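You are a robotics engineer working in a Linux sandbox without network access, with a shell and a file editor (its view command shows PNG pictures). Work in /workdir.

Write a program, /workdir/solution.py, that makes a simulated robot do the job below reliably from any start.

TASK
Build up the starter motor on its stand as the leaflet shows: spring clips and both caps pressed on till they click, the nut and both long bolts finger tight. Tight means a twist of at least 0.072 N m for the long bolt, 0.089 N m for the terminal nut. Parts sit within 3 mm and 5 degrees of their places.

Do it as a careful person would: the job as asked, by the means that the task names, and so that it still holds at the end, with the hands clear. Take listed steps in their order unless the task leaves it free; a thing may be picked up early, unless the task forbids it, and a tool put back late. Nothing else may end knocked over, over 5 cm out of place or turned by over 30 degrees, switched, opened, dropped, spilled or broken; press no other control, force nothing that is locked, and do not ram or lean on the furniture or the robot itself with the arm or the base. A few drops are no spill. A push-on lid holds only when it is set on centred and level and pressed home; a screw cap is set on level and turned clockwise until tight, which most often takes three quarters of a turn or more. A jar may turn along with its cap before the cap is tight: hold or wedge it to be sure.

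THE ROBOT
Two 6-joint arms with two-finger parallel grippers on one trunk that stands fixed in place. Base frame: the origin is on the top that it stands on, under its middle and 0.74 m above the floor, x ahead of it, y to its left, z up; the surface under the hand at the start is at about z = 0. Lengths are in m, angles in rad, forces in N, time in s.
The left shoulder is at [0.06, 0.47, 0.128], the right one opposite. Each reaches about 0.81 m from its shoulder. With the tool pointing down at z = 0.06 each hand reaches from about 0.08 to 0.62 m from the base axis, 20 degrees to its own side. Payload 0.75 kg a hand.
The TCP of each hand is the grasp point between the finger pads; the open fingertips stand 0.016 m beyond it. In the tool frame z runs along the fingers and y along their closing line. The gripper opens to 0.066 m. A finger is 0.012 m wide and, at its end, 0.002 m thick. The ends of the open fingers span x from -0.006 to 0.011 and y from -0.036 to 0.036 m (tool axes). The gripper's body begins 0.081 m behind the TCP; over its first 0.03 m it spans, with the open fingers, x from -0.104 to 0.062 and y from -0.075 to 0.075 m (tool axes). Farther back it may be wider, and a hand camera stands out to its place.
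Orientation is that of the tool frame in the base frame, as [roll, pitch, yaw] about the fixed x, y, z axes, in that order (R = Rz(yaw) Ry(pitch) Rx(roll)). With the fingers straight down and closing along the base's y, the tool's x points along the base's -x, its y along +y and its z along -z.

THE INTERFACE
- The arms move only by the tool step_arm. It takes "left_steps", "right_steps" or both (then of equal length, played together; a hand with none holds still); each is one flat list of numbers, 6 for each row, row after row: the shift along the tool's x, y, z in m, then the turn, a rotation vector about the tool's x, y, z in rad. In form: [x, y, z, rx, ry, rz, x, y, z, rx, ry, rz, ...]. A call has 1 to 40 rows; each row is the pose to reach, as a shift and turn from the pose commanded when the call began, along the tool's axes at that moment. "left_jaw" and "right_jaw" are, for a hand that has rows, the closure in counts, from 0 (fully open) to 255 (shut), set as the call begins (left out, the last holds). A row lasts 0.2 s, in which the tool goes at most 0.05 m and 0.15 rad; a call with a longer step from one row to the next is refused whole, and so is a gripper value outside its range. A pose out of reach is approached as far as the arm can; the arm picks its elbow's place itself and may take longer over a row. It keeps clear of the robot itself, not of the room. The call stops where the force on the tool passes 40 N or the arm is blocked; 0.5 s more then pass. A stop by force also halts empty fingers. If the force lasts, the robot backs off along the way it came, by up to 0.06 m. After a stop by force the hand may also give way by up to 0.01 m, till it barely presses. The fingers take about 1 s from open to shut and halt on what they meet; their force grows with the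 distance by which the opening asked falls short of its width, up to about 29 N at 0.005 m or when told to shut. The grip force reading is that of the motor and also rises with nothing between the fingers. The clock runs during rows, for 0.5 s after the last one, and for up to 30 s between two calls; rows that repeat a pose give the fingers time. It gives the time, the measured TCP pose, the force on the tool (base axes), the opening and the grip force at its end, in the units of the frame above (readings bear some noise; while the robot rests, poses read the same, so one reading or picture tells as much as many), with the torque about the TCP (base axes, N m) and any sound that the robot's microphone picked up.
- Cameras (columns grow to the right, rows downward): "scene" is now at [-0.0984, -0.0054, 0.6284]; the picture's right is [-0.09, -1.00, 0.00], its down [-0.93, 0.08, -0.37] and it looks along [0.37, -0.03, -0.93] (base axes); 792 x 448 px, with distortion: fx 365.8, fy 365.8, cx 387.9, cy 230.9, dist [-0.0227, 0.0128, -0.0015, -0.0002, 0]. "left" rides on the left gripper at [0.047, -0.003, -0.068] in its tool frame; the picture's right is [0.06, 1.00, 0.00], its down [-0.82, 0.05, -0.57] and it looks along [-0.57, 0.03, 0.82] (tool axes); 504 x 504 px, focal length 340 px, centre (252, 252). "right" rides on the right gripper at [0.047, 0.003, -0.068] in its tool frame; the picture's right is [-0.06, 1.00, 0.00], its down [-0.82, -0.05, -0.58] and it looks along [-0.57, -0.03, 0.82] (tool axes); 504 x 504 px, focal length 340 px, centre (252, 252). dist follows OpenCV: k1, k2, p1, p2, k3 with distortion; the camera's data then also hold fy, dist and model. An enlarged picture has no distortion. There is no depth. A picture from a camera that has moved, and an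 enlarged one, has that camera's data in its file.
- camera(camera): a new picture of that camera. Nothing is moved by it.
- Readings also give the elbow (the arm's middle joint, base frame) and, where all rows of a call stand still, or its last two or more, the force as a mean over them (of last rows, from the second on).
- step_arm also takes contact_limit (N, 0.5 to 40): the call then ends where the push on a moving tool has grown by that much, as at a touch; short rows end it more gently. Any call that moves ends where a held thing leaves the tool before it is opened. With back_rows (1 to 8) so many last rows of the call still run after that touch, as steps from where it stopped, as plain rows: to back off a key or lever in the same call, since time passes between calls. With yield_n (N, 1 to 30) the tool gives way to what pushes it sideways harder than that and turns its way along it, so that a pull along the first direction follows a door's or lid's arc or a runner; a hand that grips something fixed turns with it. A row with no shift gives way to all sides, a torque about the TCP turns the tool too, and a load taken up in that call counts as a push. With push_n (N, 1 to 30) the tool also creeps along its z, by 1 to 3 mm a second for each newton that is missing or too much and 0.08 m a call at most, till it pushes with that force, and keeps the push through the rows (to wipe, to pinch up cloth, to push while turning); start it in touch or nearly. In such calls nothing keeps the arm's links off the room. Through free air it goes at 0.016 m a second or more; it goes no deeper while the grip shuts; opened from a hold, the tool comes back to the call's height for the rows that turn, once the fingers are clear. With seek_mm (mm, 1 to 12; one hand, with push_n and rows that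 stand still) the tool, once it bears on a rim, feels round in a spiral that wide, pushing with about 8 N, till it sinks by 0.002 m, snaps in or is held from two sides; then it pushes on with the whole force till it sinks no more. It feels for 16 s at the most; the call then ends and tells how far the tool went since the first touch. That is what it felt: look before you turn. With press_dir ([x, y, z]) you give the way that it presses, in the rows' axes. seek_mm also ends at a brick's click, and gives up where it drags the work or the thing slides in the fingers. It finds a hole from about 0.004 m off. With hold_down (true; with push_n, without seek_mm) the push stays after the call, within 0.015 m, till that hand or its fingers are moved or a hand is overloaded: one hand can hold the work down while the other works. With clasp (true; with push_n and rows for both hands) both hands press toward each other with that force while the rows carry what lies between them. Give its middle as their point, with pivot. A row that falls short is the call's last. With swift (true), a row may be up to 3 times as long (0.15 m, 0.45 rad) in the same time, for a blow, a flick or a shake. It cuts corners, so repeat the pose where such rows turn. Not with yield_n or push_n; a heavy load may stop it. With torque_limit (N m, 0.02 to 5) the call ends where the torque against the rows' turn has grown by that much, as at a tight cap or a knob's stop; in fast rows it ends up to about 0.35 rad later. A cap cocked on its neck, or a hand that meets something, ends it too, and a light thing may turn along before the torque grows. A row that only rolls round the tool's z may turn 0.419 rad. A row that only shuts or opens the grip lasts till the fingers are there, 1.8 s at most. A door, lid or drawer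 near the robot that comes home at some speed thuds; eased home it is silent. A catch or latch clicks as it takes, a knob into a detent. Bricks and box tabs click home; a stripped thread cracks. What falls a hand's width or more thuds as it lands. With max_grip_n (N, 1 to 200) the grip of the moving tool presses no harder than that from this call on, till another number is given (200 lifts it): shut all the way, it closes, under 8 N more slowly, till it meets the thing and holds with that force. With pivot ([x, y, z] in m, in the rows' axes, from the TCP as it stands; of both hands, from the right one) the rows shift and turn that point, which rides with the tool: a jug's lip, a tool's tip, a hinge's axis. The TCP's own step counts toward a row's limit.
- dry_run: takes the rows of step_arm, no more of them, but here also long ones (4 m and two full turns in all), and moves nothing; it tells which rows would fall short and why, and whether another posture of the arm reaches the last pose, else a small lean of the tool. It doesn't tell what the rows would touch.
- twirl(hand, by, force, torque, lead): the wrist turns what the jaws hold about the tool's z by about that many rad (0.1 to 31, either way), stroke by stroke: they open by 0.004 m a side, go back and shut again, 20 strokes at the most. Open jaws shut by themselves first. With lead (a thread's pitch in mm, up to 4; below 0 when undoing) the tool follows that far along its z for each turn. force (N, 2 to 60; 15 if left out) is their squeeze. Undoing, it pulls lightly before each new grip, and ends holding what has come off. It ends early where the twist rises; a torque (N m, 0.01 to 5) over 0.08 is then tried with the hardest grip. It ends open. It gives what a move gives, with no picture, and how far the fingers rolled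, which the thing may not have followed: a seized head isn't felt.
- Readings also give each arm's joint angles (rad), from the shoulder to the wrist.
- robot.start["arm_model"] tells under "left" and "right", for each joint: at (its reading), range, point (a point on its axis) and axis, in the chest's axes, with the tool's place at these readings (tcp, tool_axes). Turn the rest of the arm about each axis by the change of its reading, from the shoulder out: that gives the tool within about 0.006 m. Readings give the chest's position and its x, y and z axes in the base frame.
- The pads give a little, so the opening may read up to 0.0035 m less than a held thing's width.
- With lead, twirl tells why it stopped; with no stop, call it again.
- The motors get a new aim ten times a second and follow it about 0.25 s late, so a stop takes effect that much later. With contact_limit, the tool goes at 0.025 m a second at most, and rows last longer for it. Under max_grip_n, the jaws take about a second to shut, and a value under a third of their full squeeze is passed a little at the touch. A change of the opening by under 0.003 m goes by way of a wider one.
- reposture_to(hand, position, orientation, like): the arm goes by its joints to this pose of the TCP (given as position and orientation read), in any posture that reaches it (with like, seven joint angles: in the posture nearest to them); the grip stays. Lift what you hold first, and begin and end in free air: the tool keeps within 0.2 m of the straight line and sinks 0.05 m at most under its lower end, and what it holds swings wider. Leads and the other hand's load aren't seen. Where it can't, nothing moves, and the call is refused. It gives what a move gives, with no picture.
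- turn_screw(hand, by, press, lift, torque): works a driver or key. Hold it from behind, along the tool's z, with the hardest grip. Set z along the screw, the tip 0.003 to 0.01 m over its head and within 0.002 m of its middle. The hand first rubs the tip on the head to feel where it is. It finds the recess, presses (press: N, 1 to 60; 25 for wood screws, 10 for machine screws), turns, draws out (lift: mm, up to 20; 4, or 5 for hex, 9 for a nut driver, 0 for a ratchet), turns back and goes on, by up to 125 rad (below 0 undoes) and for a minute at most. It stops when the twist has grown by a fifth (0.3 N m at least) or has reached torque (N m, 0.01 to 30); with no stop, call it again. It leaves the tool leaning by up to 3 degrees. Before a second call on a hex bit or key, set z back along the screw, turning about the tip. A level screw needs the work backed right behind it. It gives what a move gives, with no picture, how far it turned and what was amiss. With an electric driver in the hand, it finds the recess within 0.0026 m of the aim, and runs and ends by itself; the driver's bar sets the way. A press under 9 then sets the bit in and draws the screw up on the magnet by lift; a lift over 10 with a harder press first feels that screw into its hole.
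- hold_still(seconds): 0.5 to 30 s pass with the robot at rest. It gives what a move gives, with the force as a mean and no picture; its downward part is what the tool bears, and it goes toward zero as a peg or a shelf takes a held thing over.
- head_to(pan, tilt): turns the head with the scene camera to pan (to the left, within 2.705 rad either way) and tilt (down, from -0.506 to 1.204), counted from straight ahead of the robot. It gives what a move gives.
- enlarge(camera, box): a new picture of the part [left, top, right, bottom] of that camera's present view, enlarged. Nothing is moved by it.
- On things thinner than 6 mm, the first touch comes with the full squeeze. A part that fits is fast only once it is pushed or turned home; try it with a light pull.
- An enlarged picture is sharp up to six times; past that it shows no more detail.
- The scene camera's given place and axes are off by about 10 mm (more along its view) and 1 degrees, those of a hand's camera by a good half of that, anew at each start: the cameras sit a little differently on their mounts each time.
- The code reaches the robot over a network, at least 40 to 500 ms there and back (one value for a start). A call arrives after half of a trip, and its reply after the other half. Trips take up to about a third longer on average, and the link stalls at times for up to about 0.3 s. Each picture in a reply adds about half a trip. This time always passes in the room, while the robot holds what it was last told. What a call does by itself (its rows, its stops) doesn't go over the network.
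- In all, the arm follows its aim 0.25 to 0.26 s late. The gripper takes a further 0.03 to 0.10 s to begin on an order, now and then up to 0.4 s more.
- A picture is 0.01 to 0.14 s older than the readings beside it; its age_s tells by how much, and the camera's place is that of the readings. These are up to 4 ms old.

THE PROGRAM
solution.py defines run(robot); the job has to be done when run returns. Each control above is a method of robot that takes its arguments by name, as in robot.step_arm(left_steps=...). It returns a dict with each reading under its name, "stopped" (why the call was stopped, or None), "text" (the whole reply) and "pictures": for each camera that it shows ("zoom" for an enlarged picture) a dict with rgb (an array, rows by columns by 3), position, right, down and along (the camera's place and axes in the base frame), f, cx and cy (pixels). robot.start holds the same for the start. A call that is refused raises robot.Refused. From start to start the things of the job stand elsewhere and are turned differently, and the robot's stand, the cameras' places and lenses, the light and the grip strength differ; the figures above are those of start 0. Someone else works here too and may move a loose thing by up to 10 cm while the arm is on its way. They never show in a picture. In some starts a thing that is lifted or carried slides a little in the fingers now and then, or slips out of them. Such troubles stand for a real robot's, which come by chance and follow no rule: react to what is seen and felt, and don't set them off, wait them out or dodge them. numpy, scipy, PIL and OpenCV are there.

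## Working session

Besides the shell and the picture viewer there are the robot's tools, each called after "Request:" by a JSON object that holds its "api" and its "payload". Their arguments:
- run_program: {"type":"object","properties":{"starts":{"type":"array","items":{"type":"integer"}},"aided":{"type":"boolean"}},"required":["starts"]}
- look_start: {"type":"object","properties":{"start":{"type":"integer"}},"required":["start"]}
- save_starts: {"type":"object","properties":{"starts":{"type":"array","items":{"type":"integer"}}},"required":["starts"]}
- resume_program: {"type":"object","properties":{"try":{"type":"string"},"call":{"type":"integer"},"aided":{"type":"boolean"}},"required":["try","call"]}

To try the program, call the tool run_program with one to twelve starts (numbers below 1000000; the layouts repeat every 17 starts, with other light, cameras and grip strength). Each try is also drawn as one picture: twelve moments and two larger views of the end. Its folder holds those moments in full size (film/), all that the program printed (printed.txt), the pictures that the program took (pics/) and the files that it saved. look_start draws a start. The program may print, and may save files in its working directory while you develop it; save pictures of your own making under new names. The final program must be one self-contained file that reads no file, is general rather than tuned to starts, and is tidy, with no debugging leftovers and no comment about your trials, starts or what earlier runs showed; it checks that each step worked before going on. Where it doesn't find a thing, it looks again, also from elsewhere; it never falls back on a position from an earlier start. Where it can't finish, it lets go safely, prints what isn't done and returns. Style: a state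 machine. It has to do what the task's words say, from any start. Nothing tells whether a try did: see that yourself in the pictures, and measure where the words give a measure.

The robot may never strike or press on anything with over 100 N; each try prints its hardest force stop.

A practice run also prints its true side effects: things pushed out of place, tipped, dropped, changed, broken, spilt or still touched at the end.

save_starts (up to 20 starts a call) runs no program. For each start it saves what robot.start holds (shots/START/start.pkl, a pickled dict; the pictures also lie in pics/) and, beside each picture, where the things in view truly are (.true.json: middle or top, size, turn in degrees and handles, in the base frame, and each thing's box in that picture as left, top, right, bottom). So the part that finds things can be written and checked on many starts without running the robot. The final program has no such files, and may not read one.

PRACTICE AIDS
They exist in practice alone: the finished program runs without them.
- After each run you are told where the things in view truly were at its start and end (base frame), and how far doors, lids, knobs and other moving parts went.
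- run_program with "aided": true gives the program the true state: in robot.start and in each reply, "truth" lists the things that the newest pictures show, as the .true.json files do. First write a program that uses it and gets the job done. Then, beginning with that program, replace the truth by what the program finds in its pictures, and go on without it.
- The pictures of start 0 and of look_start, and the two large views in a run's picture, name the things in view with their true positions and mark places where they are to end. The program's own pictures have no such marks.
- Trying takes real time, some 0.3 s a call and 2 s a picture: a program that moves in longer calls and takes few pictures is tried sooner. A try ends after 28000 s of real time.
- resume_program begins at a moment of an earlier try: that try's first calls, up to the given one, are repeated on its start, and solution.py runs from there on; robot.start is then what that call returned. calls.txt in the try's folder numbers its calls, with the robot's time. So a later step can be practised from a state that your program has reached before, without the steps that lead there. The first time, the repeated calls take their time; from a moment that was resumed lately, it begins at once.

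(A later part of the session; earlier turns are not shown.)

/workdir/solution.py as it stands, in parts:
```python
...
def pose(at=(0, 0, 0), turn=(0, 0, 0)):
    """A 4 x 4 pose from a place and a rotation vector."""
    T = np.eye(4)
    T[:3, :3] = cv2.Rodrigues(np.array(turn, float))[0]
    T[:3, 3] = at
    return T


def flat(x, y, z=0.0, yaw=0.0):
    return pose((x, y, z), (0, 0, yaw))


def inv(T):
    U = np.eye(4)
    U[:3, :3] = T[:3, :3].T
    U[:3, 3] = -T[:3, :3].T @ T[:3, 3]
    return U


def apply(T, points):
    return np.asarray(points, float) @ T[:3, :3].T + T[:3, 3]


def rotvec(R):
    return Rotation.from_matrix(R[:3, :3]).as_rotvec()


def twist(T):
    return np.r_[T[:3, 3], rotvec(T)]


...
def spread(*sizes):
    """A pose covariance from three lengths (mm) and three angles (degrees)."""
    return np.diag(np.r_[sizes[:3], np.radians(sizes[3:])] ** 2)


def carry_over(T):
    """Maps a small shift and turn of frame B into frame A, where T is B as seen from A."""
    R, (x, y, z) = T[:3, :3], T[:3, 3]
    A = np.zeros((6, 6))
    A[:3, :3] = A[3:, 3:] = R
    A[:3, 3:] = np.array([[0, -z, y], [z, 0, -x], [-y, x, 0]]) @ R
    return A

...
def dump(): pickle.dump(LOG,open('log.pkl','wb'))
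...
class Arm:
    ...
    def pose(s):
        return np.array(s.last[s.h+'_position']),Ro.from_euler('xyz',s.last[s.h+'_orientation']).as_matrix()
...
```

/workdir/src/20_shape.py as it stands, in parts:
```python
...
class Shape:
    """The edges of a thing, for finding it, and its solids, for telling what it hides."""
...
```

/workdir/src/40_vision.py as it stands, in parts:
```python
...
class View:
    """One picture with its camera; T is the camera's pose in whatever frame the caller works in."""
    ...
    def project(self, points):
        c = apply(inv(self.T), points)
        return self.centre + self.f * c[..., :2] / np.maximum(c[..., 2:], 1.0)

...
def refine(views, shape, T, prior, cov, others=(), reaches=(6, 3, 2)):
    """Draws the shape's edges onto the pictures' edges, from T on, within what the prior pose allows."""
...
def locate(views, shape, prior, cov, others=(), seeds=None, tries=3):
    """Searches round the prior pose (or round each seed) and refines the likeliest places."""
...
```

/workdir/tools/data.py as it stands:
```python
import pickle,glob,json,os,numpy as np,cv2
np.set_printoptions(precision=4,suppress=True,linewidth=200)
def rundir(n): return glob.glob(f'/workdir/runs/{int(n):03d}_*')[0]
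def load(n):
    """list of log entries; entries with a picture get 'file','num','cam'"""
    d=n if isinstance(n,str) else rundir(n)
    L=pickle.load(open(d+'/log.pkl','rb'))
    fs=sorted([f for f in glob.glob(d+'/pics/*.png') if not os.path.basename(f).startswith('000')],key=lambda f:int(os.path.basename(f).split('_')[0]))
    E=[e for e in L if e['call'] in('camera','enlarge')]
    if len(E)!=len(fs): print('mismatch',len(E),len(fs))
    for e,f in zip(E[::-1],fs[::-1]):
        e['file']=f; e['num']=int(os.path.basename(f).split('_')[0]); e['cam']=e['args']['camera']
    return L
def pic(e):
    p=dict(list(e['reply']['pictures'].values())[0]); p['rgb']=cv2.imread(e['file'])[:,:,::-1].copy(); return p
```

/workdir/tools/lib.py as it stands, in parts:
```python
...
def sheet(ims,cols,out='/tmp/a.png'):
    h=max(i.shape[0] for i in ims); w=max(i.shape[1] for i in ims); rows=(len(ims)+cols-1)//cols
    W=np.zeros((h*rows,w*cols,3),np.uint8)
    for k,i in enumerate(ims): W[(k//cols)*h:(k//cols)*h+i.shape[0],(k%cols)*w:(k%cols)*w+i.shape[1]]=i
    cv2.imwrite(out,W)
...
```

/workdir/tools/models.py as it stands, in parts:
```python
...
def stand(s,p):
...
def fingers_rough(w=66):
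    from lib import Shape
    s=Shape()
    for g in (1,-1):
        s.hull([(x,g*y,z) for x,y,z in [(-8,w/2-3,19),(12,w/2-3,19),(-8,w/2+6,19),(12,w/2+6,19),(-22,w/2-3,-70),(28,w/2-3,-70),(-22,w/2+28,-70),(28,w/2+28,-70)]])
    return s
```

```bash
cd /workdir; cat > src/50_arm.py <<'E'

# ---------------------------------------------------------------- one arm

class Trouble(Exception):
    """A step did not go as it should."""


def upright(x, y, z, yaw=0.0, lean=0.0):
    """A tool pose with the fingers down; at yaw 0 its camera looks ahead, and a lean makes it look steeper."""
    return flat(x, y, z, yaw) @ pose(turn=(0, np.pi + lean, 0))


class Arm:
    """Moves one hand to true poses.

    The readings come from the motors, so a Kalman filter learns from pictures how the true hand lies to
    them. The joints are soft and stick, so each is commanded past its aim by what it is known to trail.
    """

    BASE, ZEROS, SAG, MOUNT, PLAY = slice(0, 4), slice(4, 10), slice(10, 13), slice(13, 19), slice(19, 25)
    PLAY_SIZE = 0.0008
    OPEN = 66.0

    def __init__(self, robot, side):
        self.robot, self.side = robot, side
        model, start = robot.start["arm_model"][side], robot.start
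        self.joints = [j for j, axis in enumerate(model["axis"]) if np.any(axis)]
        chest = np.eye(4)
        chest[:3, :3], chest[:3, 3] = np.transpose(start["chest axes"]), 1000 * np.array(start["chest position"])
        self.axes = np.array(model["axis"])[self.joints] @ chest[:3, :3].T
        self.axes /= np.linalg.norm(self.axes, axis=1)[:, None]
        self.pivots = apply(chest, 1000 * np.array(model["point"])[self.joints])
        self.rest, self.limits = np.array(model["at"])[self.joints], np.array(model["range"])[self.joints]
        self.q = self.rest.copy()
        self.rest_pose = self.command = self._read_pose(start)
        self.lens = inv(self.rest_pose) @ View(start["pictures"][side]).T
        self.x = np.zeros(25)
        self.P = np.diag(np.r_[15, 15, 1.5, 0.025, [0.02] * 3, [0.04] * 3, [0.004] * 3,
                               [4.0] * 3, [0.01] * 3, [self.PLAY_SIZE] * 6] ** 2)
        self.heading, self.trim = np.zeros(6), np.zeros(6)
        self.reply, self.width, self.heard = start, 1000 * start[side + "_width"], ""

    def _read_pose(self, reply):
        turn = Rotation.from_euler("xyz", reply[self.side + "_orientation"]).as_rotvec()
        return pose(1000 * np.array(reply[self.side + "_position"]), turn)

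    def chain(self, q):
        """The tool pose at these joint angles, each joint's pivot, and how each joint moves the tool."""
        T, pivots, axes = np.eye(4), [], []
        for axis, pivot, turn in zip(self.axes, self.pivots, q - self.rest):
            pivots.append(apply(T, pivot))
            axes.append(T[:3, :3] @ axis)
            step = pose(turn=axis * turn)
            step[:3, 3] = pivot - step[:3, :3] @ pivot
            T = T @ step
        T, pivots, axes = T @ self.rest_pose, np.array(pivots), np.array(axes)
        return T, pivots, np.c_[np.cross(axes, T[:3, 3] - pivots), axes].T

    def solve(self, T, q):
        """The joint angles near q that give this pose by the plain chain, or None."""
        for _ in range(25):
            now, _, J = self.chain(q)
            error = np.r_[T[:3, 3] - now[:3, 3], rotvec(T @ inv(now))]
            if np.abs(error[:3]).max() < 0.005 and np.abs(error[3:]).max() < 2e-5:
                return q
            step = np.linalg.lstsq(J, error, rcond=None)[0]
            q = q + step * min(1.0, 0.4 / np.abs(step).max())
        return None

    def loads(self, q):
        """How hard the arm's weight bears on shoulder, elbow and wrist, each about 1 at full stretch."""
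        T, pivots, J = self.chain(q)
        out = np.cross(J[3:, 1], (0, 0, 1))
        upper, fore, hand = np.diff(np.vstack([pivots[[1, 2, 4]], T[:3, 3]]) @ out)
        return np.array([(1.3 * upper + fore + 0.3 * hand) / 500, (fore + 0.3 * hand) / 300, hand / 200])

    def _slack(self, q, x):
        slack = x[self.ZEROS] + x[self.PLAY]
        slack[[1, 2, 4]] += x[self.SAG] * self.loads(q)
        return slack

    def _base(self, x):
        return flat(180, 0) @ flat(*x[self.BASE]) @ flat(-180, 0)

    def tool_at(self, q, x=None):
        x = self.x if x is None else x
        return self._base(x) @ self.chain(q + self._slack(q, x))[0]

    def mount(self, x=None):
        error = (self.x if x is None else x)[self.MOUNT]
        return self.lens @ pose(error[:3], error[3:])

    @property
    def tool(self):
        return self.tool_at(self.q)

    def joints_for(self, T, q=None):
        """The readings at which the tool truly stands at T, or None where it cannot."""
        q = self.q if q is None else q
        bent = self.solve(inv(self._base(self.x)) @ T, q + self._slack(q, self.x))
        if bent is None:
            return None
        q = bent - self._slack(bent, self.x)
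        return q if ((q > self.limits[:, 0] + 0.03) & (q < self.limits[:, 1] - 0.03)).all() else None

    def _sensitivity(self, predict):
        T = predict(self.x)
        return T, np.array([twist(inv(T) @ predict(self.x + d)) * 1e5 for d in np.eye(25) * 1e-5]).T

    def _camera_at(self, x):
        return self.tool_at(self.q, x) @ self.mount(x)

    def camera_doubt(self):
        """The camera's pose, and its covariance in the camera's own axes."""
        T, H = self._sensitivity(self._camera_at)
        return T, H @ self.P @ H.T

    def _learn(self, predict, seen, cov):
        before = self.x.copy()
        for _ in range(3):
            T, H = self._sensitivity(predict)
            gain = self.P @ H.T @ np.linalg.inv(H @ self.P @ H.T + cov)
            self.x = before + gain @ (twist(inv(T) @ seen) + H @ (self.x - before))
        self.P = self.P - gain @ H @ self.P
        self.P = (self.P + self.P.T) / 2

    def learn_camera(self, seen, cov):
        self._learn(self._camera_at, seen, cov + spread(0.08, 0.08, 0.08, 0.03, 0.03, 0.03))

    def learn_mount(self, seen, cov):
        self._learn(self.mount, seen, cov + spread(0.1, 0.1, 0.1, 0.05, 0.05, 0.05))

    def _note(self, reading):
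        q = self.solve(reading, self.q)
        keep = np.ones(25)
        keep[self.PLAY] = np.exp(-np.abs(q - self.q).max() / 0.3)
        self.x = self.x * keep
        self.P = self.P * np.outer(keep, keep) + np.diag((1 - keep ** 2) * self.PLAY_SIZE ** 2)
        self.q = q

    def take(self, reply):
        """Takes in the readings of a reply."""
        self.reply, self.width = reply, 1000 * reply[self.side + "_width"]
        reading = self._read_pose(reply)
        if np.abs(np.array(reply[self.side + "_joint angles"])[self.joints] - self.q).max() > 0.5:
            self.q = np.array(reply[self.side + "_joint angles"])[self.joints]
            self.x[self.PLAY] = 0
        self._note(reading)
        if "commanded pose is now the measured" in reply["text"]:
            self.command, self.heading = reading, np.zeros(6)
        return reply

    def picture(self, box=None):
        """A view from the hand's camera, of the whole field or enlarged."""
        if box is None:
            picture = self.robot.camera(camera=self.side)["pictures"][self.side]
        else:
            picture = self.robot.enlarge(camera=self.side, box=box)["pictures"]["zoom"]
        view = View(picture)
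        self._note(view.T @ inv(self.lens))
        view.T = self._camera_at(self.x)
        return view

    def lag(self, q, heading):
        """How far each joint's command has to lead it, moving the given way (0: amid its dead band)."""
        load = self.loads(q)[0]
        droop = np.array([0, 6 - 24 * load, 0, 0, 0, 0])
        friction = np.array([1.7, 6 + 13.5 * abs(load), 5.5, 2.6, 3.8, 2.5])
        return (droop + friction * heading) / 1000 + self.trim

    def send(self, commands, jaw=None, **options):
        """Plays a list of commanded poses, one a row, with further rows where a step is too long."""
        rows, last = [], self.command
        for T in commands:
            step = twist(inv(last) @ T)
            n = int(max(np.linalg.norm(step[:3]) / 46, np.linalg.norm(step[3:]) / 0.135)) + 1
            rows += [last @ pose(step[:3] * i / n, step[3:] * i / n) for i in range(1, n + 1)]
            last = T
        if jaw is not None:
            options[self.side + "_jaw"] = int(round(np.clip(255 * (1 - jaw / self.OPEN), 0, 255)))
        while rows:
            steps = np.array([twist(inv(self.command) @ T) for T in rows[:40]])
            wide = np.flatnonzero(np.linalg.norm(steps[:, 3:], axis=1) > 1.5)
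            n = wide[0] if len(wide) else len(steps)
            options[self.side + "_steps"] = (steps[:n] * (0.001, 0.001, 0.001, 1, 1, 1)).ravel().tolist()
            reply = self.robot.step_arm(**options)
            self.command, rows = rows[n - 1], rows[n:]
            self.take(reply)
            if reply["stopped"]:
                break
        return self.reply

    def path(self, goals, pace):
        """Joint angles along straight lines from here through the goals, pace mm apart."""
        q, last, path = self.q, self.tool, []
        for goal in goals:
            shift, turn = goal[:3, 3] - last[:3, 3], rotvec(goal @ inv(last))
            n = int(max(np.linalg.norm(shift) / pace, np.linalg.norm(turn) / min(0.12, pace / 150))) + 1
            for i in range(1, n + 1):
                T = pose(last[:3, 3] + shift * i / n, turn * i / n)
                T[:3, :3] = T[:3, :3] @ last[:3, :3]
                q = self.joints_for(T, q)
                if q is None:
                    raise Trouble(f"the {self.side} hand cannot reach a pose")
                path.append(q)
            last = goal
        return path

    def move(self, *goals, pace=35.0, rest=1, learn=True, jaw=None, **options):
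        """Goes through the true poses in straight lines."""
        start, last, commands = self.q, self.q, []
        for q in self.path(goals, pace):
            moving = np.abs(q - last) > 0.0007
            self.heading = np.where(moving, np.sign(q - last), self.heading)
            last = np.where(moving, q, last)
            commands.append(self.chain(q + self.lag(q, self.heading))[0])
        reply = self.send(commands + commands[-1:] * rest, jaw, **options)
        if learn and not reply["stopped"]:
            trailing = np.clip(q - self.q, -0.012, 0.012)
            self.trim += 0.5 * trailing * (np.abs(q - start) > 0.0007)
        return reply

    def miss(self, goal, point=(0, 0, 0)):
        """How far a point of the tool is from where it would be with the tool at goal."""
        return apply(goal, point) - apply(self.tool, point)

E
cat > tools/rec.py <<'E'


# ---------------------------------------------------------------- development only
import pickle, time, traceback
np.set_printoptions(precision=2,suppress=True,linewidth=200)
LOG=[]; NOTE=open('note.txt','w')
def note(*a):
    print(LOG[-1]['n'] if LOG else 0,*a,file=NOTE); NOTE.flush()
def tw(T):
    t=twist(T); return np.r_[t[:3],np.degrees(t[3:])].round(2)
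class Rec:
    def __init__(s,robot): s.r=robot; s.start=robot.start; s.n=0; s.tag=''; s.Refused=robot.Refused; s.keep('start',{},robot.start)
    def keep(s,name,k,r):
        e={a:b for a,b in r.items() if a!='pictures'}
        e['pictures']={c:{a:b for a,b in p.items() if a!='rgb'} for c,p in r.get('pictures',{}).items()}
        LOG.append(dict(n=s.n,call=name,args=dict(k),reply=e,tag=s.tag,wall=time.time()))
    def __getattr__(s,name):
        def f(**k):
            s.n+=1
            r=getattr(s.r,name)(**k); s.keep(name,k,r)
            if r.get('stopped'): note('STOPPED',name,r['stopped'])
            return r
        return f
def run(robot):
    try: main(Rec(robot))
    except Exception: note(traceback.format_exc()); print(traceback.format_exc()[-600:])
    finally: pickle.dump(LOG,open('log.pkl','wb'))
E
cat > exp1.py <<'E'
def main(robot):
    truth={}
    for t in robot.start['truth']: truth.setdefault(t['name'],[]).append(np.array(t['centre'])*1e3)
    sh=Shape(3); stand(sh,PP); FR=fingers_rough(); S=flat(186.7,4.8)
    A={h:Arm(robot,h) for h in('left','right')}
    def aim(P,dist,yaw,lean):
        T=upright(0,0,0,yaw,lean); T[:3,3]=np.array(P)-T[:3,:3]@np.array([-0.57,0,0.82])*dist-T[:3,:3]@np.array([47,0,-68]); return T
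    def shot(a,P=None,size=0):
        v=a.picture(); LOG[-1]['T']=v.T; LOG[-1]['tool']=a.tool; LOG[-1]['w']=a.width; LOG[-1]['q']=a.q
        if P is not None:
            c=v.project(np.array(P,float)); r=max(42,size*v.f/np.linalg.norm(P-v.T[:3,3])); c=np.clip(c,r,504-r)
            z=a.picture([int(c[0]-r),int(c[1]-r),int(c[0]+r),int(c[1]+r)]); LOG[-1]['T']=z.T
        return v
    def see(a):
        v=shot(a); T,C=a.camera_doubt(); M=carry_over(inv(S)@T); C=M@(C+spread(.5,.5,.5,.2,.2,.2))@M.T
        seeds=[T@pose(turn=(0,0,x))@inv(T)@S for x in (0,-.04,.04)] if C[5,5]>0.0003 else None
        f=locate([v],sh,S,C,[(FR,a.tool,2)],seeds,tries=4); f=refine([v],sh,f.T,f.T,M@spread(20,20,20,5,5,5)@M.T,[(FR,a.tool,2)],(4,2,2))
        seen=S@inv(f.T)@T; N=carry_over(inv(T)@f.T); a.learn_camera(seen,N@f.cov@N.T)
        LOG[-1]['seen']=seen
        note(a.side,round(f.score,2),f.count,'innov',tw(inv(T)@seen),'sd',np.sqrt(np.diag(N@f.cov@N.T))*[1,1,1,57,57,57])
    for h,sg in(('right',1),('left',-1)):
        a=A[h]; robot.tag='cal'
        a.move(upright(200,-150*sg,300))
        for yaw,lean,dist in [(0,0.1,290),(sg*1.5,0.1,260),(sg*0.8,0.5,250),(sg*1.3,-0.3,280),(-sg*0.7,0.2,260),(sg*2.3,0.2,260),(0,0.3,240)]:
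            a.move(aim((185,-15,70),dist,yaw,lean),rest=3); see(a)
        note('x',a.x*np.r_[1,1,1,[1e3]*10,1,1,1,[1e3]*9],'sd',np.sqrt(np.diag(a.P))*np.r_[1,1,1,[1e3]*10,1,1,1,[1e3]*9])
        robot.tag='servo'; rng=np.random.default_rng(1)
        for k in range(5):
            G=upright(187+rng.uniform(-30,30),rng.uniform(-30,30),rng.uniform(215,240),rng.uniform(-.5,.5))
            a.move(flat(0,0,20)@G,G,rest=2); out=[a.miss(G).round(1)]
            for i in range(3): a.move(G,rest=2); out.append(a.miss(G).round(1))
            note('settle',*out,'rot',tw(inv(G)@a.tool)[3:]); out=[]
            for i in range(1,6): H=flat(0,0,-4*i)@G; a.move(H,rest=1,pace=3); out.append(a.miss(H).round(1))
            note('descend',*out,'trim',a.trim*1e3)
        robot.tag='fingers'
        a.move(aim((300,-sg*130,0),330,0,0.2) if h=='left' else upright(120,-200,200))
        for w in (66,45,25,10,0,66):
            a.send([a.command]*2,jaw=w); a.send([a.command]*4); shot(a); a.picture([152,130,352,330]); note('width',w,a.width)
        if h=='right':
            things=[('brush',truth['copper brush'][3],14,125),('clip',truth['spring clip'][0],18,135),('nut',(44,-217,8),16,130),('cap',(20,-265,4),20,130),('red',(85,-335,8),16,135)]
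        else:
            things=[(k,truth[k][0],s,d) for k,s,d in [('thrust collar',16,135),('eared end cover',62,190),('strapped brush holder',66,170),('field housing',55,200),('drive pinion',34,160),('round centre plate',42,150)]]
        for name,P,size,dist in things:
            robot.tag=name
            base=sg*1.3 if name in('clip','thrust collar') else 0
            for yaw,lean in ([(0,0),(0.7,0.4),(-0.6,-0.3)] if base else [(0,-0.25),(-sg*1.0,0.0),(sg*1.2,0.45),(sg*1.3,-0.2)]):
                T=aim(P,dist,base+yaw*(sg if base else 1),lean); up=lambda T: flat(0,0,max(0,(135 if h=='left' else 80)-T[2,3]))@T
                try: a.move(up(a.tool),up(T),T,rest=3)
                except Trouble: note('no reach',name,yaw); continue
                shot(a,np.array(P,float),size)
        a.move(flat(0,0,250-a.tool[2,3])@a.tool)
        if h=='right':
            for name,P,size,dist in [('armature',(260,-253,130),70,220),('bolt',(260,-330,105),40,180)]:
                robot.tag=name
                for yaw,lean in [(0,-0.45),(0,0.1),(0.7,-0.3),(-0.8,-0.2)]:
                    T=aim(P,dist+(40 if lean>0 else 0),yaw,lean)
                    try: a.move(flat(0,0,max(0,260-T[2,3]))@T,T,rest=3)
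                    except Trouble: note('no reach',name,yaw); continue
                    shot(a,np.array(P,float),size)
            a.move(flat(0,0,280-a.tool[2,3])@a.tool,upright(200,-350,280))
    robot.tag='other'; l,r=A['left'],A['right']
    l.move(upright(190,190,280,-1.57,-0.7),rest=3)
    for yaw,w in ((0,66),(1.57,66),(1.57,12),(0.8,12)):
        r.move(upright(190,-40,270,yaw),jaw=w,rest=6); shot(l,r.tool[:3,3]+(0,0,25),70); LOG[-1]['other']=r.tool; LOG[-1]['w']=r.width
    pickle.dump({h:(a.x,a.P) for h,a in A.items()},open('cal.pkl','wb'))
E
python3 - <<'E' > /tmp/pp.py
import pickle
P=pickle.load(open('/tmp/ba5b.pkl','rb'))[1]
print('_P=',{k:round(float(v),2) for k,v in P.items()}); print('def PP(n,*a): return _P[n]')
E
cat src/[1-5]*.py <(grep -v "from lib" tools/models.py) /tmp/pp.py tools/rec.py exp1.py > solution.py; python3 -c "import solution"
```

```text
(no output)
```

Request:
{"api": "run_program", "payload": {"starts": [0], "aided": true}}

```text
start 0: the program ran to its end; ended at 9 s after 6 calls; force stops 0; side effects: none; picture: runs/007_start0/film.png
truly, at the start (base frame, m): drive pinion middle [0.243, 0.191, 0.022], turned -69.0 degrees; round centre plate middle [0.335, 0.28, 0.01], turned -79.0 degrees; field housing middle [0.116, 0.132, 0.032], turned -91.0 degrees; small armature middle [0.26, -0.253, 0.093], turned -90.0 degrees; strapped brush holder middle [0.167, 0.291, 0.008], turned -85.0 degrees; thrust collar middle [0.022, 0.072, 0.004], turned -88.0 degrees; eared end cover middle [0.035, 0.256, 0.023], turned -110.0 degrees; copper brush middle [0.143, -0.151, 0.008], turned -113.0 degrees; copper brush middle [0.138, -0.26, 0.008], turned -110.0 degrees; copper brush middle [0.075, -0.157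, 0.008], turned -90.0 degrees; copper brush middle [0.133, -0.201, 0.008], turned -96.0 degrees; spring clip middle [0.076, -0.092, 0.012], turned -66.0 degrees; spring clip middle [0.182, -0.267, 0.012], turned -106.0 degrees; spring clip middle [0.058, -0.285, 0.012], turned -76.0 degrees; spring clip middle [0.174, -0.393, 0.012], turned -103.0 degrees; long bolt middle [0.26, -0.31, 0.063], turned -90.0 degrees
truly, at the end (base frame, m): drive pinion middle [0.243, 0.191, 0.022], turned -69.0 degrees; round centre plate middle [0.335, 0.28, 0.01], turned -79.0 degrees; field housing middle [0.116, 0.132, 0.032], turned -91.0 degrees; small armature middle [0.26, -0.253, 0.093], turned -90.0 degrees; strapped brush holder middle [0.167, 0.291, 0.008], turned -85.0 degrees; thrust collar middle [0.022, 0.072, 0.004], turned -88.0 degrees; eared end cover middle [0.035, 0.256, 0.023], turned -110.0 degrees; copper brush middle [0.143, -0.151, 0.008], turned -113.0 degrees; copper brush middle [0.138, -0.26, 0.008], turned -110.0 degrees; copper brush middle [0.075, -0.157, 0.008], turned -90.0 degrees; copper brush middle [0.133, -0.201, 0.008], turned -96.0 degrees; spring clip middle [0.076, -0.092, 0.012], turned -66.0 degrees; spring clip middle [0.182, -0.267, 0.012], turned -106.0 degrees; spring clip middle [0.058, -0.285, 0.012], turned -76.0 degrees; spring clip middle [0.174, -0.393, 0.012], turned -103.0 degrees; long bolt middle [0.26, -0.31, 0.063], turned -90.0 degrees
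Traceback (most recent call last):
  File "solution.py", line 610, in run
    try: main(Rec(robot))
         ~~~~^^^^^^^^^^^^
  File "solution.py", line 637, in main
    a.move(aim((185,-15,70),dist,yaw,lean),rest=3); see(a)
    ~~~~~~^^^^^^^^^^^^^^^^^^^^^^^^^^^^^^^^^^^^^^^^
  File "solution.py", line 539, in move
    for q in self.path(goals, pace):
             ~~~~~~~~~^^^^^^^^^^^^^
  File "solution.py", line 531, in path
    raise Trouble(f"the {self.side} hand cannot reach a pose")
<run_path>.Trouble: the right hand cannot reach a pose
```

```bash
cd /workdir; d=$(ls -d runs/* | tail -1); cat $d/note.txt
```

```text
3 right 0.67 832 innov [ 1.99 -6.59  5.73 -1.48 -1.19  1.86] sd [0.59 0.61 0.33 0.12 0.12 0.08]
6 right 0.68 887 innov [-4.5   4.12  1.22  0.47 -0.35 -0.03] sd [0.32 0.39 0.26 0.08 0.06 0.07]
6 Traceback (most recent call last):
  File "solution.py", line 610, in run
    try: main(Rec(robot))
         ~~~~^^^^^^^^^^^^
  File "solution.py", line 637, in main
    a.move(aim((185,-15,70),dist,yaw,lean),rest=3); see(a)
    ~~~~~~^^^^^^^^^^^^^^^^^^^^^^^^^^^^^^^^^^^^^^^^
  File "solution.py", line 539, in move
    for q in self.path(goals, pace):
             ~~~~~~~~~^^^^^^^^^^^^^
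  File "solution.py", line 531, in path
    raise Trouble(f"the {self.side} hand cannot reach a pose")
<run_path>.Trouble: the right hand cannot reach a pose
```

```bash
cd /workdir; python3 - <<'E'
s=open('exp1.py').read()
s=s.replace("""[(0,0.1,290),(sg*1.5,0.1,260),(sg*0.8,0.5,250),(sg*1.3,-0.3,280),(-sg*0.7,0.2,260),(sg*2.3,0.2,260),(0,0.3,240)]:
            a.move(aim((185,-15,70),dist,yaw,lean),rest=3); see(a)""","""[(0,0.1,280),(sg*1.5,0.1,250),(sg*1.3,-0.3,290),(-sg*1.2,0.5,260),(sg*2.6,0.1,250),(0,0.3,240)]:
            try: a.move(aim((185,-15,70),dist,yaw,lean),rest=3); see(a)
            except Trouble: note('no reach',yaw,lean)""")
s=s.replace("a.move(upright(200,-150*sg,300))","a.move(upright(200,-150*sg,290))").replace("upright(190,-40,270,yaw)","upright(190,-40,250,yaw)").replace("upright(190,190,280,-1.57,-0.7)","upright(190,130,275,-1.57,-0.75)").replace("rng.uniform(215,240)","rng.uniform(205,225)")
open('exp1.py','w').write(s)
E
cat > tools/fake.py <<'E'
"""kinematic stand-in for dry-running experiments offline (reach errors, typos)"""
import sys,pickle,json,numpy as np,os
sys.path.insert(0,'/workdir'); os.makedirs('/tmp/fake',exist_ok=True); os.chdir('/tmp/fake')
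import solution as S
from scipy.spatial.transform import Rotation
class F:
    Refused=RuntimeError
    def __init__(s):
        s.start=pickle.load(open('/workdir/shots/0/start.pkl','rb')); s.start['truth']=json.load(open('/workdir/shots/0/pics/000_scene.true.json'))['things']
        s.A={h:S.Arm(s,h) for h in('left','right')}; s.r=dict(s.start); s.cmd={h:a.command for h,a in s.A.items()}
    def step_arm(s,**k):
        for h,a in s.A.items():
            if h+'_steps' in k:
                st=np.reshape(k[h+'_steps'],(-1,6)); d=np.diff(np.vstack([np.zeros(6),st]),axis=0)
                assert len(st)<=40 and np.linalg.norm(d[:,:3],axis=1).max()<=.05 and np.linalg.norm(d[:,3:],axis=1).max()<=.15,'row too long'
                for r in st:
                    T=s.cmd[h]@S.pose(r[:3]*1e3,r[3:]); q=a.solve(T,a.q); a.q=a.q if q is None else q
                s.cmd[h]=T; a.q=a.q-a.lag(a.q,np.zeros(6))*0.5; T=a.chain(a.q)[0]
                s.r[h+'_position']=T[:3,3]/1e3; s.r[h+'_orientation']=Rotation.from_matrix(T[:3,:3]).as_euler('xyz'); s.r[h+'_joint angles']=np.insert(a.q,2,0)
        return dict(s.r,pictures={})
    def camera(s,camera,name=None):
        p=dict(s.start['pictures'][camera])
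        if camera!='scene':
            a=s.A[camera]; T=a.chain(a.q)[0]@a.lens; p.update(position=T[:3,3]/1e3,right=T[:3,0],down=T[:3,1],along=T[:3,2]); p['rgb']=p['rgb']*0
        return dict(stopped=None,text='',pictures={name or camera:p})
    def enlarge(s,camera,box): return s.camera(camera,'zoom')
    def __getattr__(s,n): return lambda **k: dict(s.r,pictures={})
S.run(F()); print([l for l in open('note.txt') if 'reach' in l or 'Error' in l or 'Trouble' in l], len(S.LOG))
E
cat src/[1-5]*.py <(grep -v "from lib" tools/models.py) /tmp/pp.py tools/rec.py exp1.py > solution.py; python3 tools/fake.py
```

```text
['11 no reach 2.6 0.1\n', '183 no reach -2.6 0.1\n'] 345
```

Request:
{"api": "run_program", "payload": {"starts": [0], "aided": true}}

```text
start 0: the program ran to its end; ended at 353 s after 270 calls; force stops 0; side effects: none; picture: runs/008_start0/film.png
truly, at the start (base frame, m): drive pinion middle [0.243, 0.191, 0.022], turned -69.0 degrees; round centre plate middle [0.335, 0.28, 0.01], turned -79.0 degrees; field housing middle [0.116, 0.132, 0.032], turned -91.0 degrees; small armature middle [0.26, -0.253, 0.093], turned -90.0 degrees; strapped brush holder middle [0.167, 0.291, 0.008], turned -85.0 degrees; thrust collar middle [0.022, 0.072, 0.004], turned -88.0 degrees; eared end cover middle [0.035, 0.256, 0.023], turned -110.0 degrees; copper brush middle [0.143, -0.151, 0.008], turned -113.0 degrees; copper brush middle [0.138, -0.26, 0.008], turned -110.0 degrees; copper brush middle [0.075, -0.157, 0.008], turned -90.0 degrees; copper brush middle [0.133, -0.201, 0.008], turned -96.0 degrees; spring clip middle [0.076, -0.092, 0.012], turned -66.0 degrees; spring clip middle [0.182, -0.267, 0.012], turned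 -106.0 degrees; spring clip middle [0.058, -0.285, 0.012], turned -76.0 degrees; spring clip middle [0.174, -0.393, 0.012], turned -103.0 degrees; long bolt middle [0.26, -0.31, 0.063], turned -90.0 degrees
truly, at the end (base frame, m): drive pinion middle [0.243, 0.191, 0.022], turned -69.0 degrees; round centre plate middle [0.335, 0.28, 0.01], turned -79.0 degrees; field housing middle [0.116, 0.132, 0.032], turned -91.0 degrees; small armature middle [0.26, -0.253, 0.093], turned -90.0 degrees; strapped brush holder middle [0.167, 0.291, 0.008], turned -85.0 degrees; thrust collar middle [0.022, 0.072, 0.004], turned -88.0 degrees; eared end cover middle [0.035, 0.256, 0.023], turned -110.0 degrees; copper brush middle [0.143, -0.151, 0.008], turned -113.0 degrees; copper brush middle [0.138, -0.26, 0.008], turned -110.0 degrees; copper brush middle [0.075, -0.157, 0.008], turned -90.0 degrees; copper brush middle [0.133, -0.201, 0.008], turned -96.0 degrees; spring clip middle [0.076, -0.092, 0.012], turned -66.0 degrees; spring clip middle [0.182, -0.267, 0.012], turned -106.0 degrees; spring clip middle [0.058, -0.285, 0.012], turned -76.0 degrees; spring clip middle [0.174, -0.393, 0.012], turned -103.0 degrees; long bolt middle [0.26, -0.31, 0.063], turned -90.0 degrees
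Traceback (most recent call last):
  File "solution.py", line 610, in run
    try: main(Rec(robot))
         ~~~~^^^^^^^^^^^^
  File "solution.py", line 664, in main
    a.move(flat(0,0,250-a.tool[2,3])@a.tool)
    ~~~~~~^^^^^^^^^^^^^^^^^^^^^^^^^^^^^^^^^^
  File "solution.py", line 539, in move
    for q in self.path(goals, pace):
             ~~~~~~~~~^^^^^^^^^^^^^
  File "solution.py", line 531, in path
    raise Trouble(f"the {self.side} hand cannot reach a pose")
<run_path>.Trouble: the left hand cannot reach a pose
```

```bash
cd /workdir; d=$(ls -d runs/* | tail -1); cat $d/note.txt | sed 's/  */ /g'
```

```text
3 right 0.66 830 innov [ 1.67 -6.5 5.68 -1.5 -1.12 1.79] sd [0.57 0.58 0.31 0.12 0.12 0.08]
6 right 0.69 883 innov [-4.44 4.26 1.22 0.52 -0.36 0.01] sd [0.29 0.38 0.25 0.08 0.06 0.07]
8 right 0.71 656 innov [-1.36 -2.19 -1.25 0.09 -0.01 0.11] sd [0.38 0.48 0.27 0.1 0.08 0.07]
11 right 0.69 1014 innov [-0.57 -1.21 -0.76 0.21 0.25 -0.15] sd [0.41 0.49 0.31 0.1 0.08 0.08]
11 no reach 2.6 0.1
13 right 0.71 783 innov [-0.38 0.02 -0.13 -0.01 0.19 -0.12] sd [0.46 0.41 0.3 0.09 0.11 0.07]
13 x [ -5.65 2.15 -1.42 9.85 -1.42 7.22 7.16 -31.25 -15.79 38.74 0.61 0.74 1.81 -3.01 -0.54 -2.12 6.93 0.6 3.06 0.05 -0.06 -0.13 0.01 -0.12 -0.09] sd [ 6.28 1.71 1.16 13.35 13.36 4.8 5.8 1.25 3.11 10.08 2.53 3.74 2.46 0.55 0.44 0.8 1.05 5.55 7.91 0.77 0.76 0.77 0.78 0.76 0.79]
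17 settle [-1.1 -0.6 -1.8] [-1.1 -0.8 -0.6] [ 0.3 0.7 -0.7] [ 0.6 1. -0.9] rot [ 0.06 0.05 -0.44]
22 descend [ 0.3 -0.1 -0.4] [0.3 0.1 0.6] [ 0.4 -0.1 -0.6] [ 0.1 -0.1 -0.5] [ 0. -0.4 -0.6] trim [-2.4 3.55 3.42 7.31 -1.89 1.46]
26 settle [ 0.8 -0.8 1.1] [-0.1 0.4 0.7] [-0.8 0.2 0.8] [-0.8 0.8 0.8] rot [-0.03 -0.01 0.04]
31 descend [-0.4 0.1 2.8] [-0.6 -0.1 -1.6] [-0.3 0. -3.2] [-0.1 0.7 -0.2] [-0.3 0.2 -0.9] trim [-1.52 1.37 4.57 7.19 -5.29 0.51]
35 settle [ 0.2 -0.4 1.5] [-0.2 -0.6 0.5] [-0.9 -0.1 0.5] [-0.1 1.5 -1.2] rot [ 0.25 -0.18 0.17]
40 descend [ 0.1 -0.1 1.9] [ 0. 0.4 -0.5] [ 0.6 0.4 -0.9] [-0.2 -0.3 -0.4] [-0.1 -0.3 -0. ] trim [-1.64 1.82 -2.03 8.26 1.06 -1.79]
44 settle [ 1.6 -0.2 -7.2] [ 1.2 -1.8 3.7] [ 0.3 -1.2 2.1] [-0.2 1.4 -0.4] rot [0.09 0.13 0.06]
49 descend [-0.4 -0.2 -2.1] [-0.3 0.5 0.6] [-0.2 0.2 -1.1] [-0.2 1. 0.7] [-1.2 0.5 0.6] trim [-3.66 2. 1.7 5.81 -3.11 -2.24]
53 settle [ 0.4 -0.1 -0.4] [ 0.5 0.1 -0.5] [ 0.1 0.2 -0. ] [-1.3 0.4 1.1] rot [ 0.14 -0.18 -0. ]
58 descend [-0.5 0.3 0.4] [-0.3 -0. -0.5] [-0. -0.1 -1.3] [-0.2 -0.6 -1.8] [0.9 0.1 3. ] trim [-4.05 3.68 -3.84 8.8 2.84 -2. ]
63 width 66 66.0
67 width 45 45.199999999999996
71 width 25 25.0
75 width 10 9.700000000000001
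79 width 0 0.1
83 width 66 66.10000000000001
91 STOPPED step_arm stopped in row 9 (right hand): the arm was blocked (hand on something outside); the commanded pose is now the measured one
176 left 0.68 866 innov [-0.54 -0.9 -0.61 -2.15 -1.82 1.26] sd [0.54 0.59 0.32 0.12 0.11 0.08]
178 left 0.73 1006 innov [ 2.38 3.68 3.1 -0.39 0.19 0.35] sd [0.39 0.47 0.24 0.1 0.08 0.06]
180 left 0.65 879 innov [-2.18 0.01 -3.83 -0. 0.31 0.38] sd [0.68 0.73 0.3 0.14 0.13 0.07]
183 left 0.72 965 innov [-0.57 -0.94 0.09 0.07 0.08 0.29] sd [0.36 0.37 0.29 0.07 0.07 0.08]
183 no reach -2.6 0.1
185 left 0.72 761 innov [0.33 0.41 0. 0.03 0.03 0.1 ] sd [0.52 0.37 0.29 0.08 0.12 0.08]
185 x [ -7.74 -3.72 -0.62 -12.05 -1.47 0.98 6.86 -35.01 -31.15 -34.71 1.13 0.98 -1.44 4.48 4.66 -3.91 -2.47 3.19 6.47 -0.03 0. 0.04 -0.02 0.07 0. ] sd [ 6.41 1.69 1.11 13.84 13.63 4.34 5.56 1.34 2.87 10.23 2.23 3.73 2.49 0.54 0.43 0.71 1.03 5.55 7.83 0.8 0.8 0.8 0.8 0.8 0.8 ]
189 settle [ 0.2 -0.2 -1.9] [ 1.1 -0.4 0.4] [ 0.2 -0.5 1.8] [ 0. -0.1 0.8] rot [-0.24 -0. 0.04]
194 descend [ 0.5 -0.3 -1. ] [-0.2 0.3 3.1] [-0.4 0.1 -0.5] [-0.5 -0.4 -1.5] [ 1. -0.7 1.4] trim [-2.75 -2.76 -3. 9.67 -0.87 -4.99]
198 settle [-0.2 0.6 -2.1] [-0.1 -0.1 -2.7] [-0.1 0.2 0.9] [-0.8 0.3 0.5] rot [-0.04 0.23 0.11]
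203 descend [-0.9 1.5 -2.2] [ 0.7 0.6 -2.7] [-0.4 1. 0.9] [-0.6 0. -0.3] [ 0.9 0.7 -0.3] trim [ -2.7 -8.83 12.23 10.29 -10.29 0.95]
207 settle [-0.3 0.8 -0.1] [-0.4 -0.4 -0.1] [-0. -0.1 2.4] [0.7 0.5 1.3] rot [-0.3 0.03 -0.04]
212 descend [ 0.6 0.4 -0.2] [ 0.7 0.8 -1.2] [ 0.3 -0.3 -0.3] [-0.5 -0.4 0.7] [-0.5 -0.6 0.1] trim [ -2.27 -8.55 13.03 6.98 -10.37 -0.78]
216 settle [ 0.8 -1.5 0.6] [ 0.1 -0.8 3.3] [-0. 0.3 1.7] [-0.3 -0.2 -1.2] rot [ 0.03 0.05 -0.09]
221 descend [-0.4 -0.2 -1.1] [-1.1 -0.4 1.3] [-0.4 0. -1. ] [-0.2 0.2 -2.3] [-0.2 -0.2 0.5] trim [-1.27 -4.75 6.13 7.23 -7.94 -3.05]
225 settle [-0.2 0.1 -5.4] [0.6 0.8 4.2] [-0.2 -1.1 0.6] [-0.6 -0.1 2.6] rot [-0.33 0.11 0. ]
230 descend [-0.6 0.3 -1.6] [0.1 1.5 1. ] [ 0.8 0.9 -1.7] [ 0.6 -0.3 -2.7] [ 0.2 -0.3 4.6] trim [-1.89 -9.57 6.65 9.66 -6.07 -2.03]
235 width 66 65.9
239 width 45 44.6
243 width 25 25.1
247 width 10 9.9
251 width 0 0.0
255 width 66 65.8
270 no reach eared end cover -1.2
270 no reach eared end cover -1.3
270 no reach strapped brush holder 0
270 no reach strapped brush holder 1.0
270 no reach strapped brush holder -1.2
270 no reach strapped brush holder -1.3
270 no reach field housing 0
270 no reach field housing 1.0
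270 no reach field housing -1.2
270 no reach field housing -1.3
270 no reach drive pinion 0
270 no reach drive pinion 1.0
270 no reach drive pinion -1.2
270 no reach drive pinion -1.3
270 no reach round centre plate 0
270 no reach round centre plate 1.0
270 no reach round centre plate -1.2
270 no reach round centre plate -1.3
270 Traceback (most recent call last):
 File "solution.py", line 610, in run
 try: main(Rec(robot))
 ~~~~^^^^^^^^^^^^
 File "solution.py", line 664, in main
 a.move(flat(0,0,250-a.tool[2,3])@a.tool)
 ~~~~~~^^^^^^^^^^^^^^^^^^^^^^^^^^^^^^^^^^
 File "solution.py", line 539, in move
 for q in self.path(goals, pace):
 ~~~~~~~~~^^^^^^^^^^^^^
 File "solution.py", line 531, in path
 raise Trouble(f"the {self.side} hand cannot reach a pose")
<run_path>.Trouble: the left hand cannot reach a pose
```

```bash
cd /workdir; cat > exp2.py <<'E'
def main(robot):
    A={h:Arm(robot,h) for h in('left','right')}
    A['left'].move(upright(200,200,280),upright(187,60,230),rest=2); A['right'].move(upright(200,-200,280),upright(187,-120,230),rest=2)
    Q={h:a.solve(a.command,a.q) for h,a in A.items()}
    def step(dq,wig=0):
        k={}
        for h,a in A.items():
            Q[h]=Q[h]+dq[h]; T=a.chain(Q[h])[0]; seq=[T@pose(turn=(0,0,wig)),T,T]
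            k[h+'_steps']=(np.array([twist(inv(a.command)@U) for U in seq])*[.001,.001,.001,1,1,1]).ravel().tolist(); a.command=T
        r=robot.step_arm(**k)
        for a in A.values(): a.take(r)
        return {h:a.q.copy() for h,a in A.items()}
    I=np.eye(6)*1e-3
    for wig in (0,0.06):
      for jl,sl,jr,sr in [(5,1,0,0.4),(4,0.8,3,0.8),(1,0.6,2,0.8)]:
        d={'left':I[jl]*sl,'right':I[jr]*sr}
        for i in range(2): q0=step({h:v*15 for h,v in d.items()},wig)
        R=[step(d,wig) for i in range(16)]
        for h,j in(('left',jl),('right',jr)):
            D=np.array([r[h]-q0[h] for r in R])*1e3
            note('wig',wig,h,'joint',j+1,'step',d[h][j]*1e3)
            for m in range(6):
                if np.abs(D[:,m]).max()>1.3 or m==j: note('   q',m+1,' '.join(f'{x:.1f}' for x in D[:,m]))
E
cat src/[1-5]*.py tools/rec.py exp2.py > solution.py; d=runs/008_start0/pics; python3 - <<'E'
import sys; sys.path.insert(0,'tools')
from lib import *
L=load(8); F=[e for e in L if e['tag']=='fingers' and 'file' in e]
sheet([cv2.imread(F[i]['file']) for i in (0,4,5,8,9,17)],3)
E
```

```text
(no output)
```

Request:
{"api": "run_program", "payload": {"starts": [0], "aided": true}}

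```text
start 0: the program ran to its end; ended at 136 s after 110 calls; force stops 0; side effects: none; picture: runs/009_start0/film.png
truly, at the start (base frame, m): drive pinion middle [0.243, 0.191, 0.022], turned -69.0 degrees; round centre plate middle [0.335, 0.28, 0.01], turned -79.0 degrees; field housing middle [0.116, 0.132, 0.032], turned -91.0 degrees; small armature middle [0.26, -0.253, 0.093], turned -90.0 degrees; strapped brush holder middle [0.167, 0.291, 0.008], turned -85.0 degrees; thrust collar middle [0.022, 0.072, 0.004], turned -88.0 degrees; eared end cover middle [0.035, 0.256, 0.023], turned -110.0 degrees; copper brush middle [0.143, -0.151, 0.008], turned -113.0 degrees; copper brush middle [0.138, -0.26, 0.008], turned -110.0 degrees; copper brush middle [0.075, -0.157, 0.008], turned -90.0 degrees; copper brush middle [0.133, -0.201, 0.008], turned -96.0 degrees; spring clip middle [0.076, -0.092, 0.012], turned -66.0 degrees; spring clip middle [0.182, -0.267, 0.012], turned -106.0 degrees; spring clip middle [0.058, -0.285, 0.012], turned -76.0 degrees; spring clip middle [0.174, -0.393, 0.012], turned -103.0 degrees; long bolt middle [0.26, -0.31, 0.063], turned -90.0 degrees
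truly, at the end (base frame, m): drive pinion middle [0.243, 0.191, 0.022], turned -69.0 degrees; round centre plate middle [0.335, 0.28, 0.01], turned -79.0 degrees; field housing middle [0.116, 0.132, 0.032], turned -91.0 degrees; small armature middle [0.26, -0.253, 0.093], turned -90.0 degrees; strapped brush holder middle [0.167, 0.291, 0.008], turned -85.0 degrees; thrust collar middle [0.022, 0.072, 0.004], turned -88.0 degrees; eared end cover middle [0.035, 0.256, 0.023], turned -110.0 degrees; copper brush middle [0.143, -0.151, 0.008], turned -113.0 degrees; copper brush middle [0.138, -0.26, 0.008], turned -110.0 degrees; copper brush middle [0.075, -0.157, 0.008], turned -90.0 degrees; copper brush middle [0.133, -0.201, 0.008], turned -96.0 degrees; spring clip middle [0.076, -0.092, 0.012], turned -66.0 degrees; spring clip middle [0.182, -0.267, 0.012], turned -106.0 degrees; spring clip middle [0.058, -0.285, 0.012], turned -76.0 degrees; spring clip middle [0.174, -0.393, 0.012], turned -103.0 degrees; long bolt middle [0.26, -0.31, 0.063], turned -90.0 degrees
```

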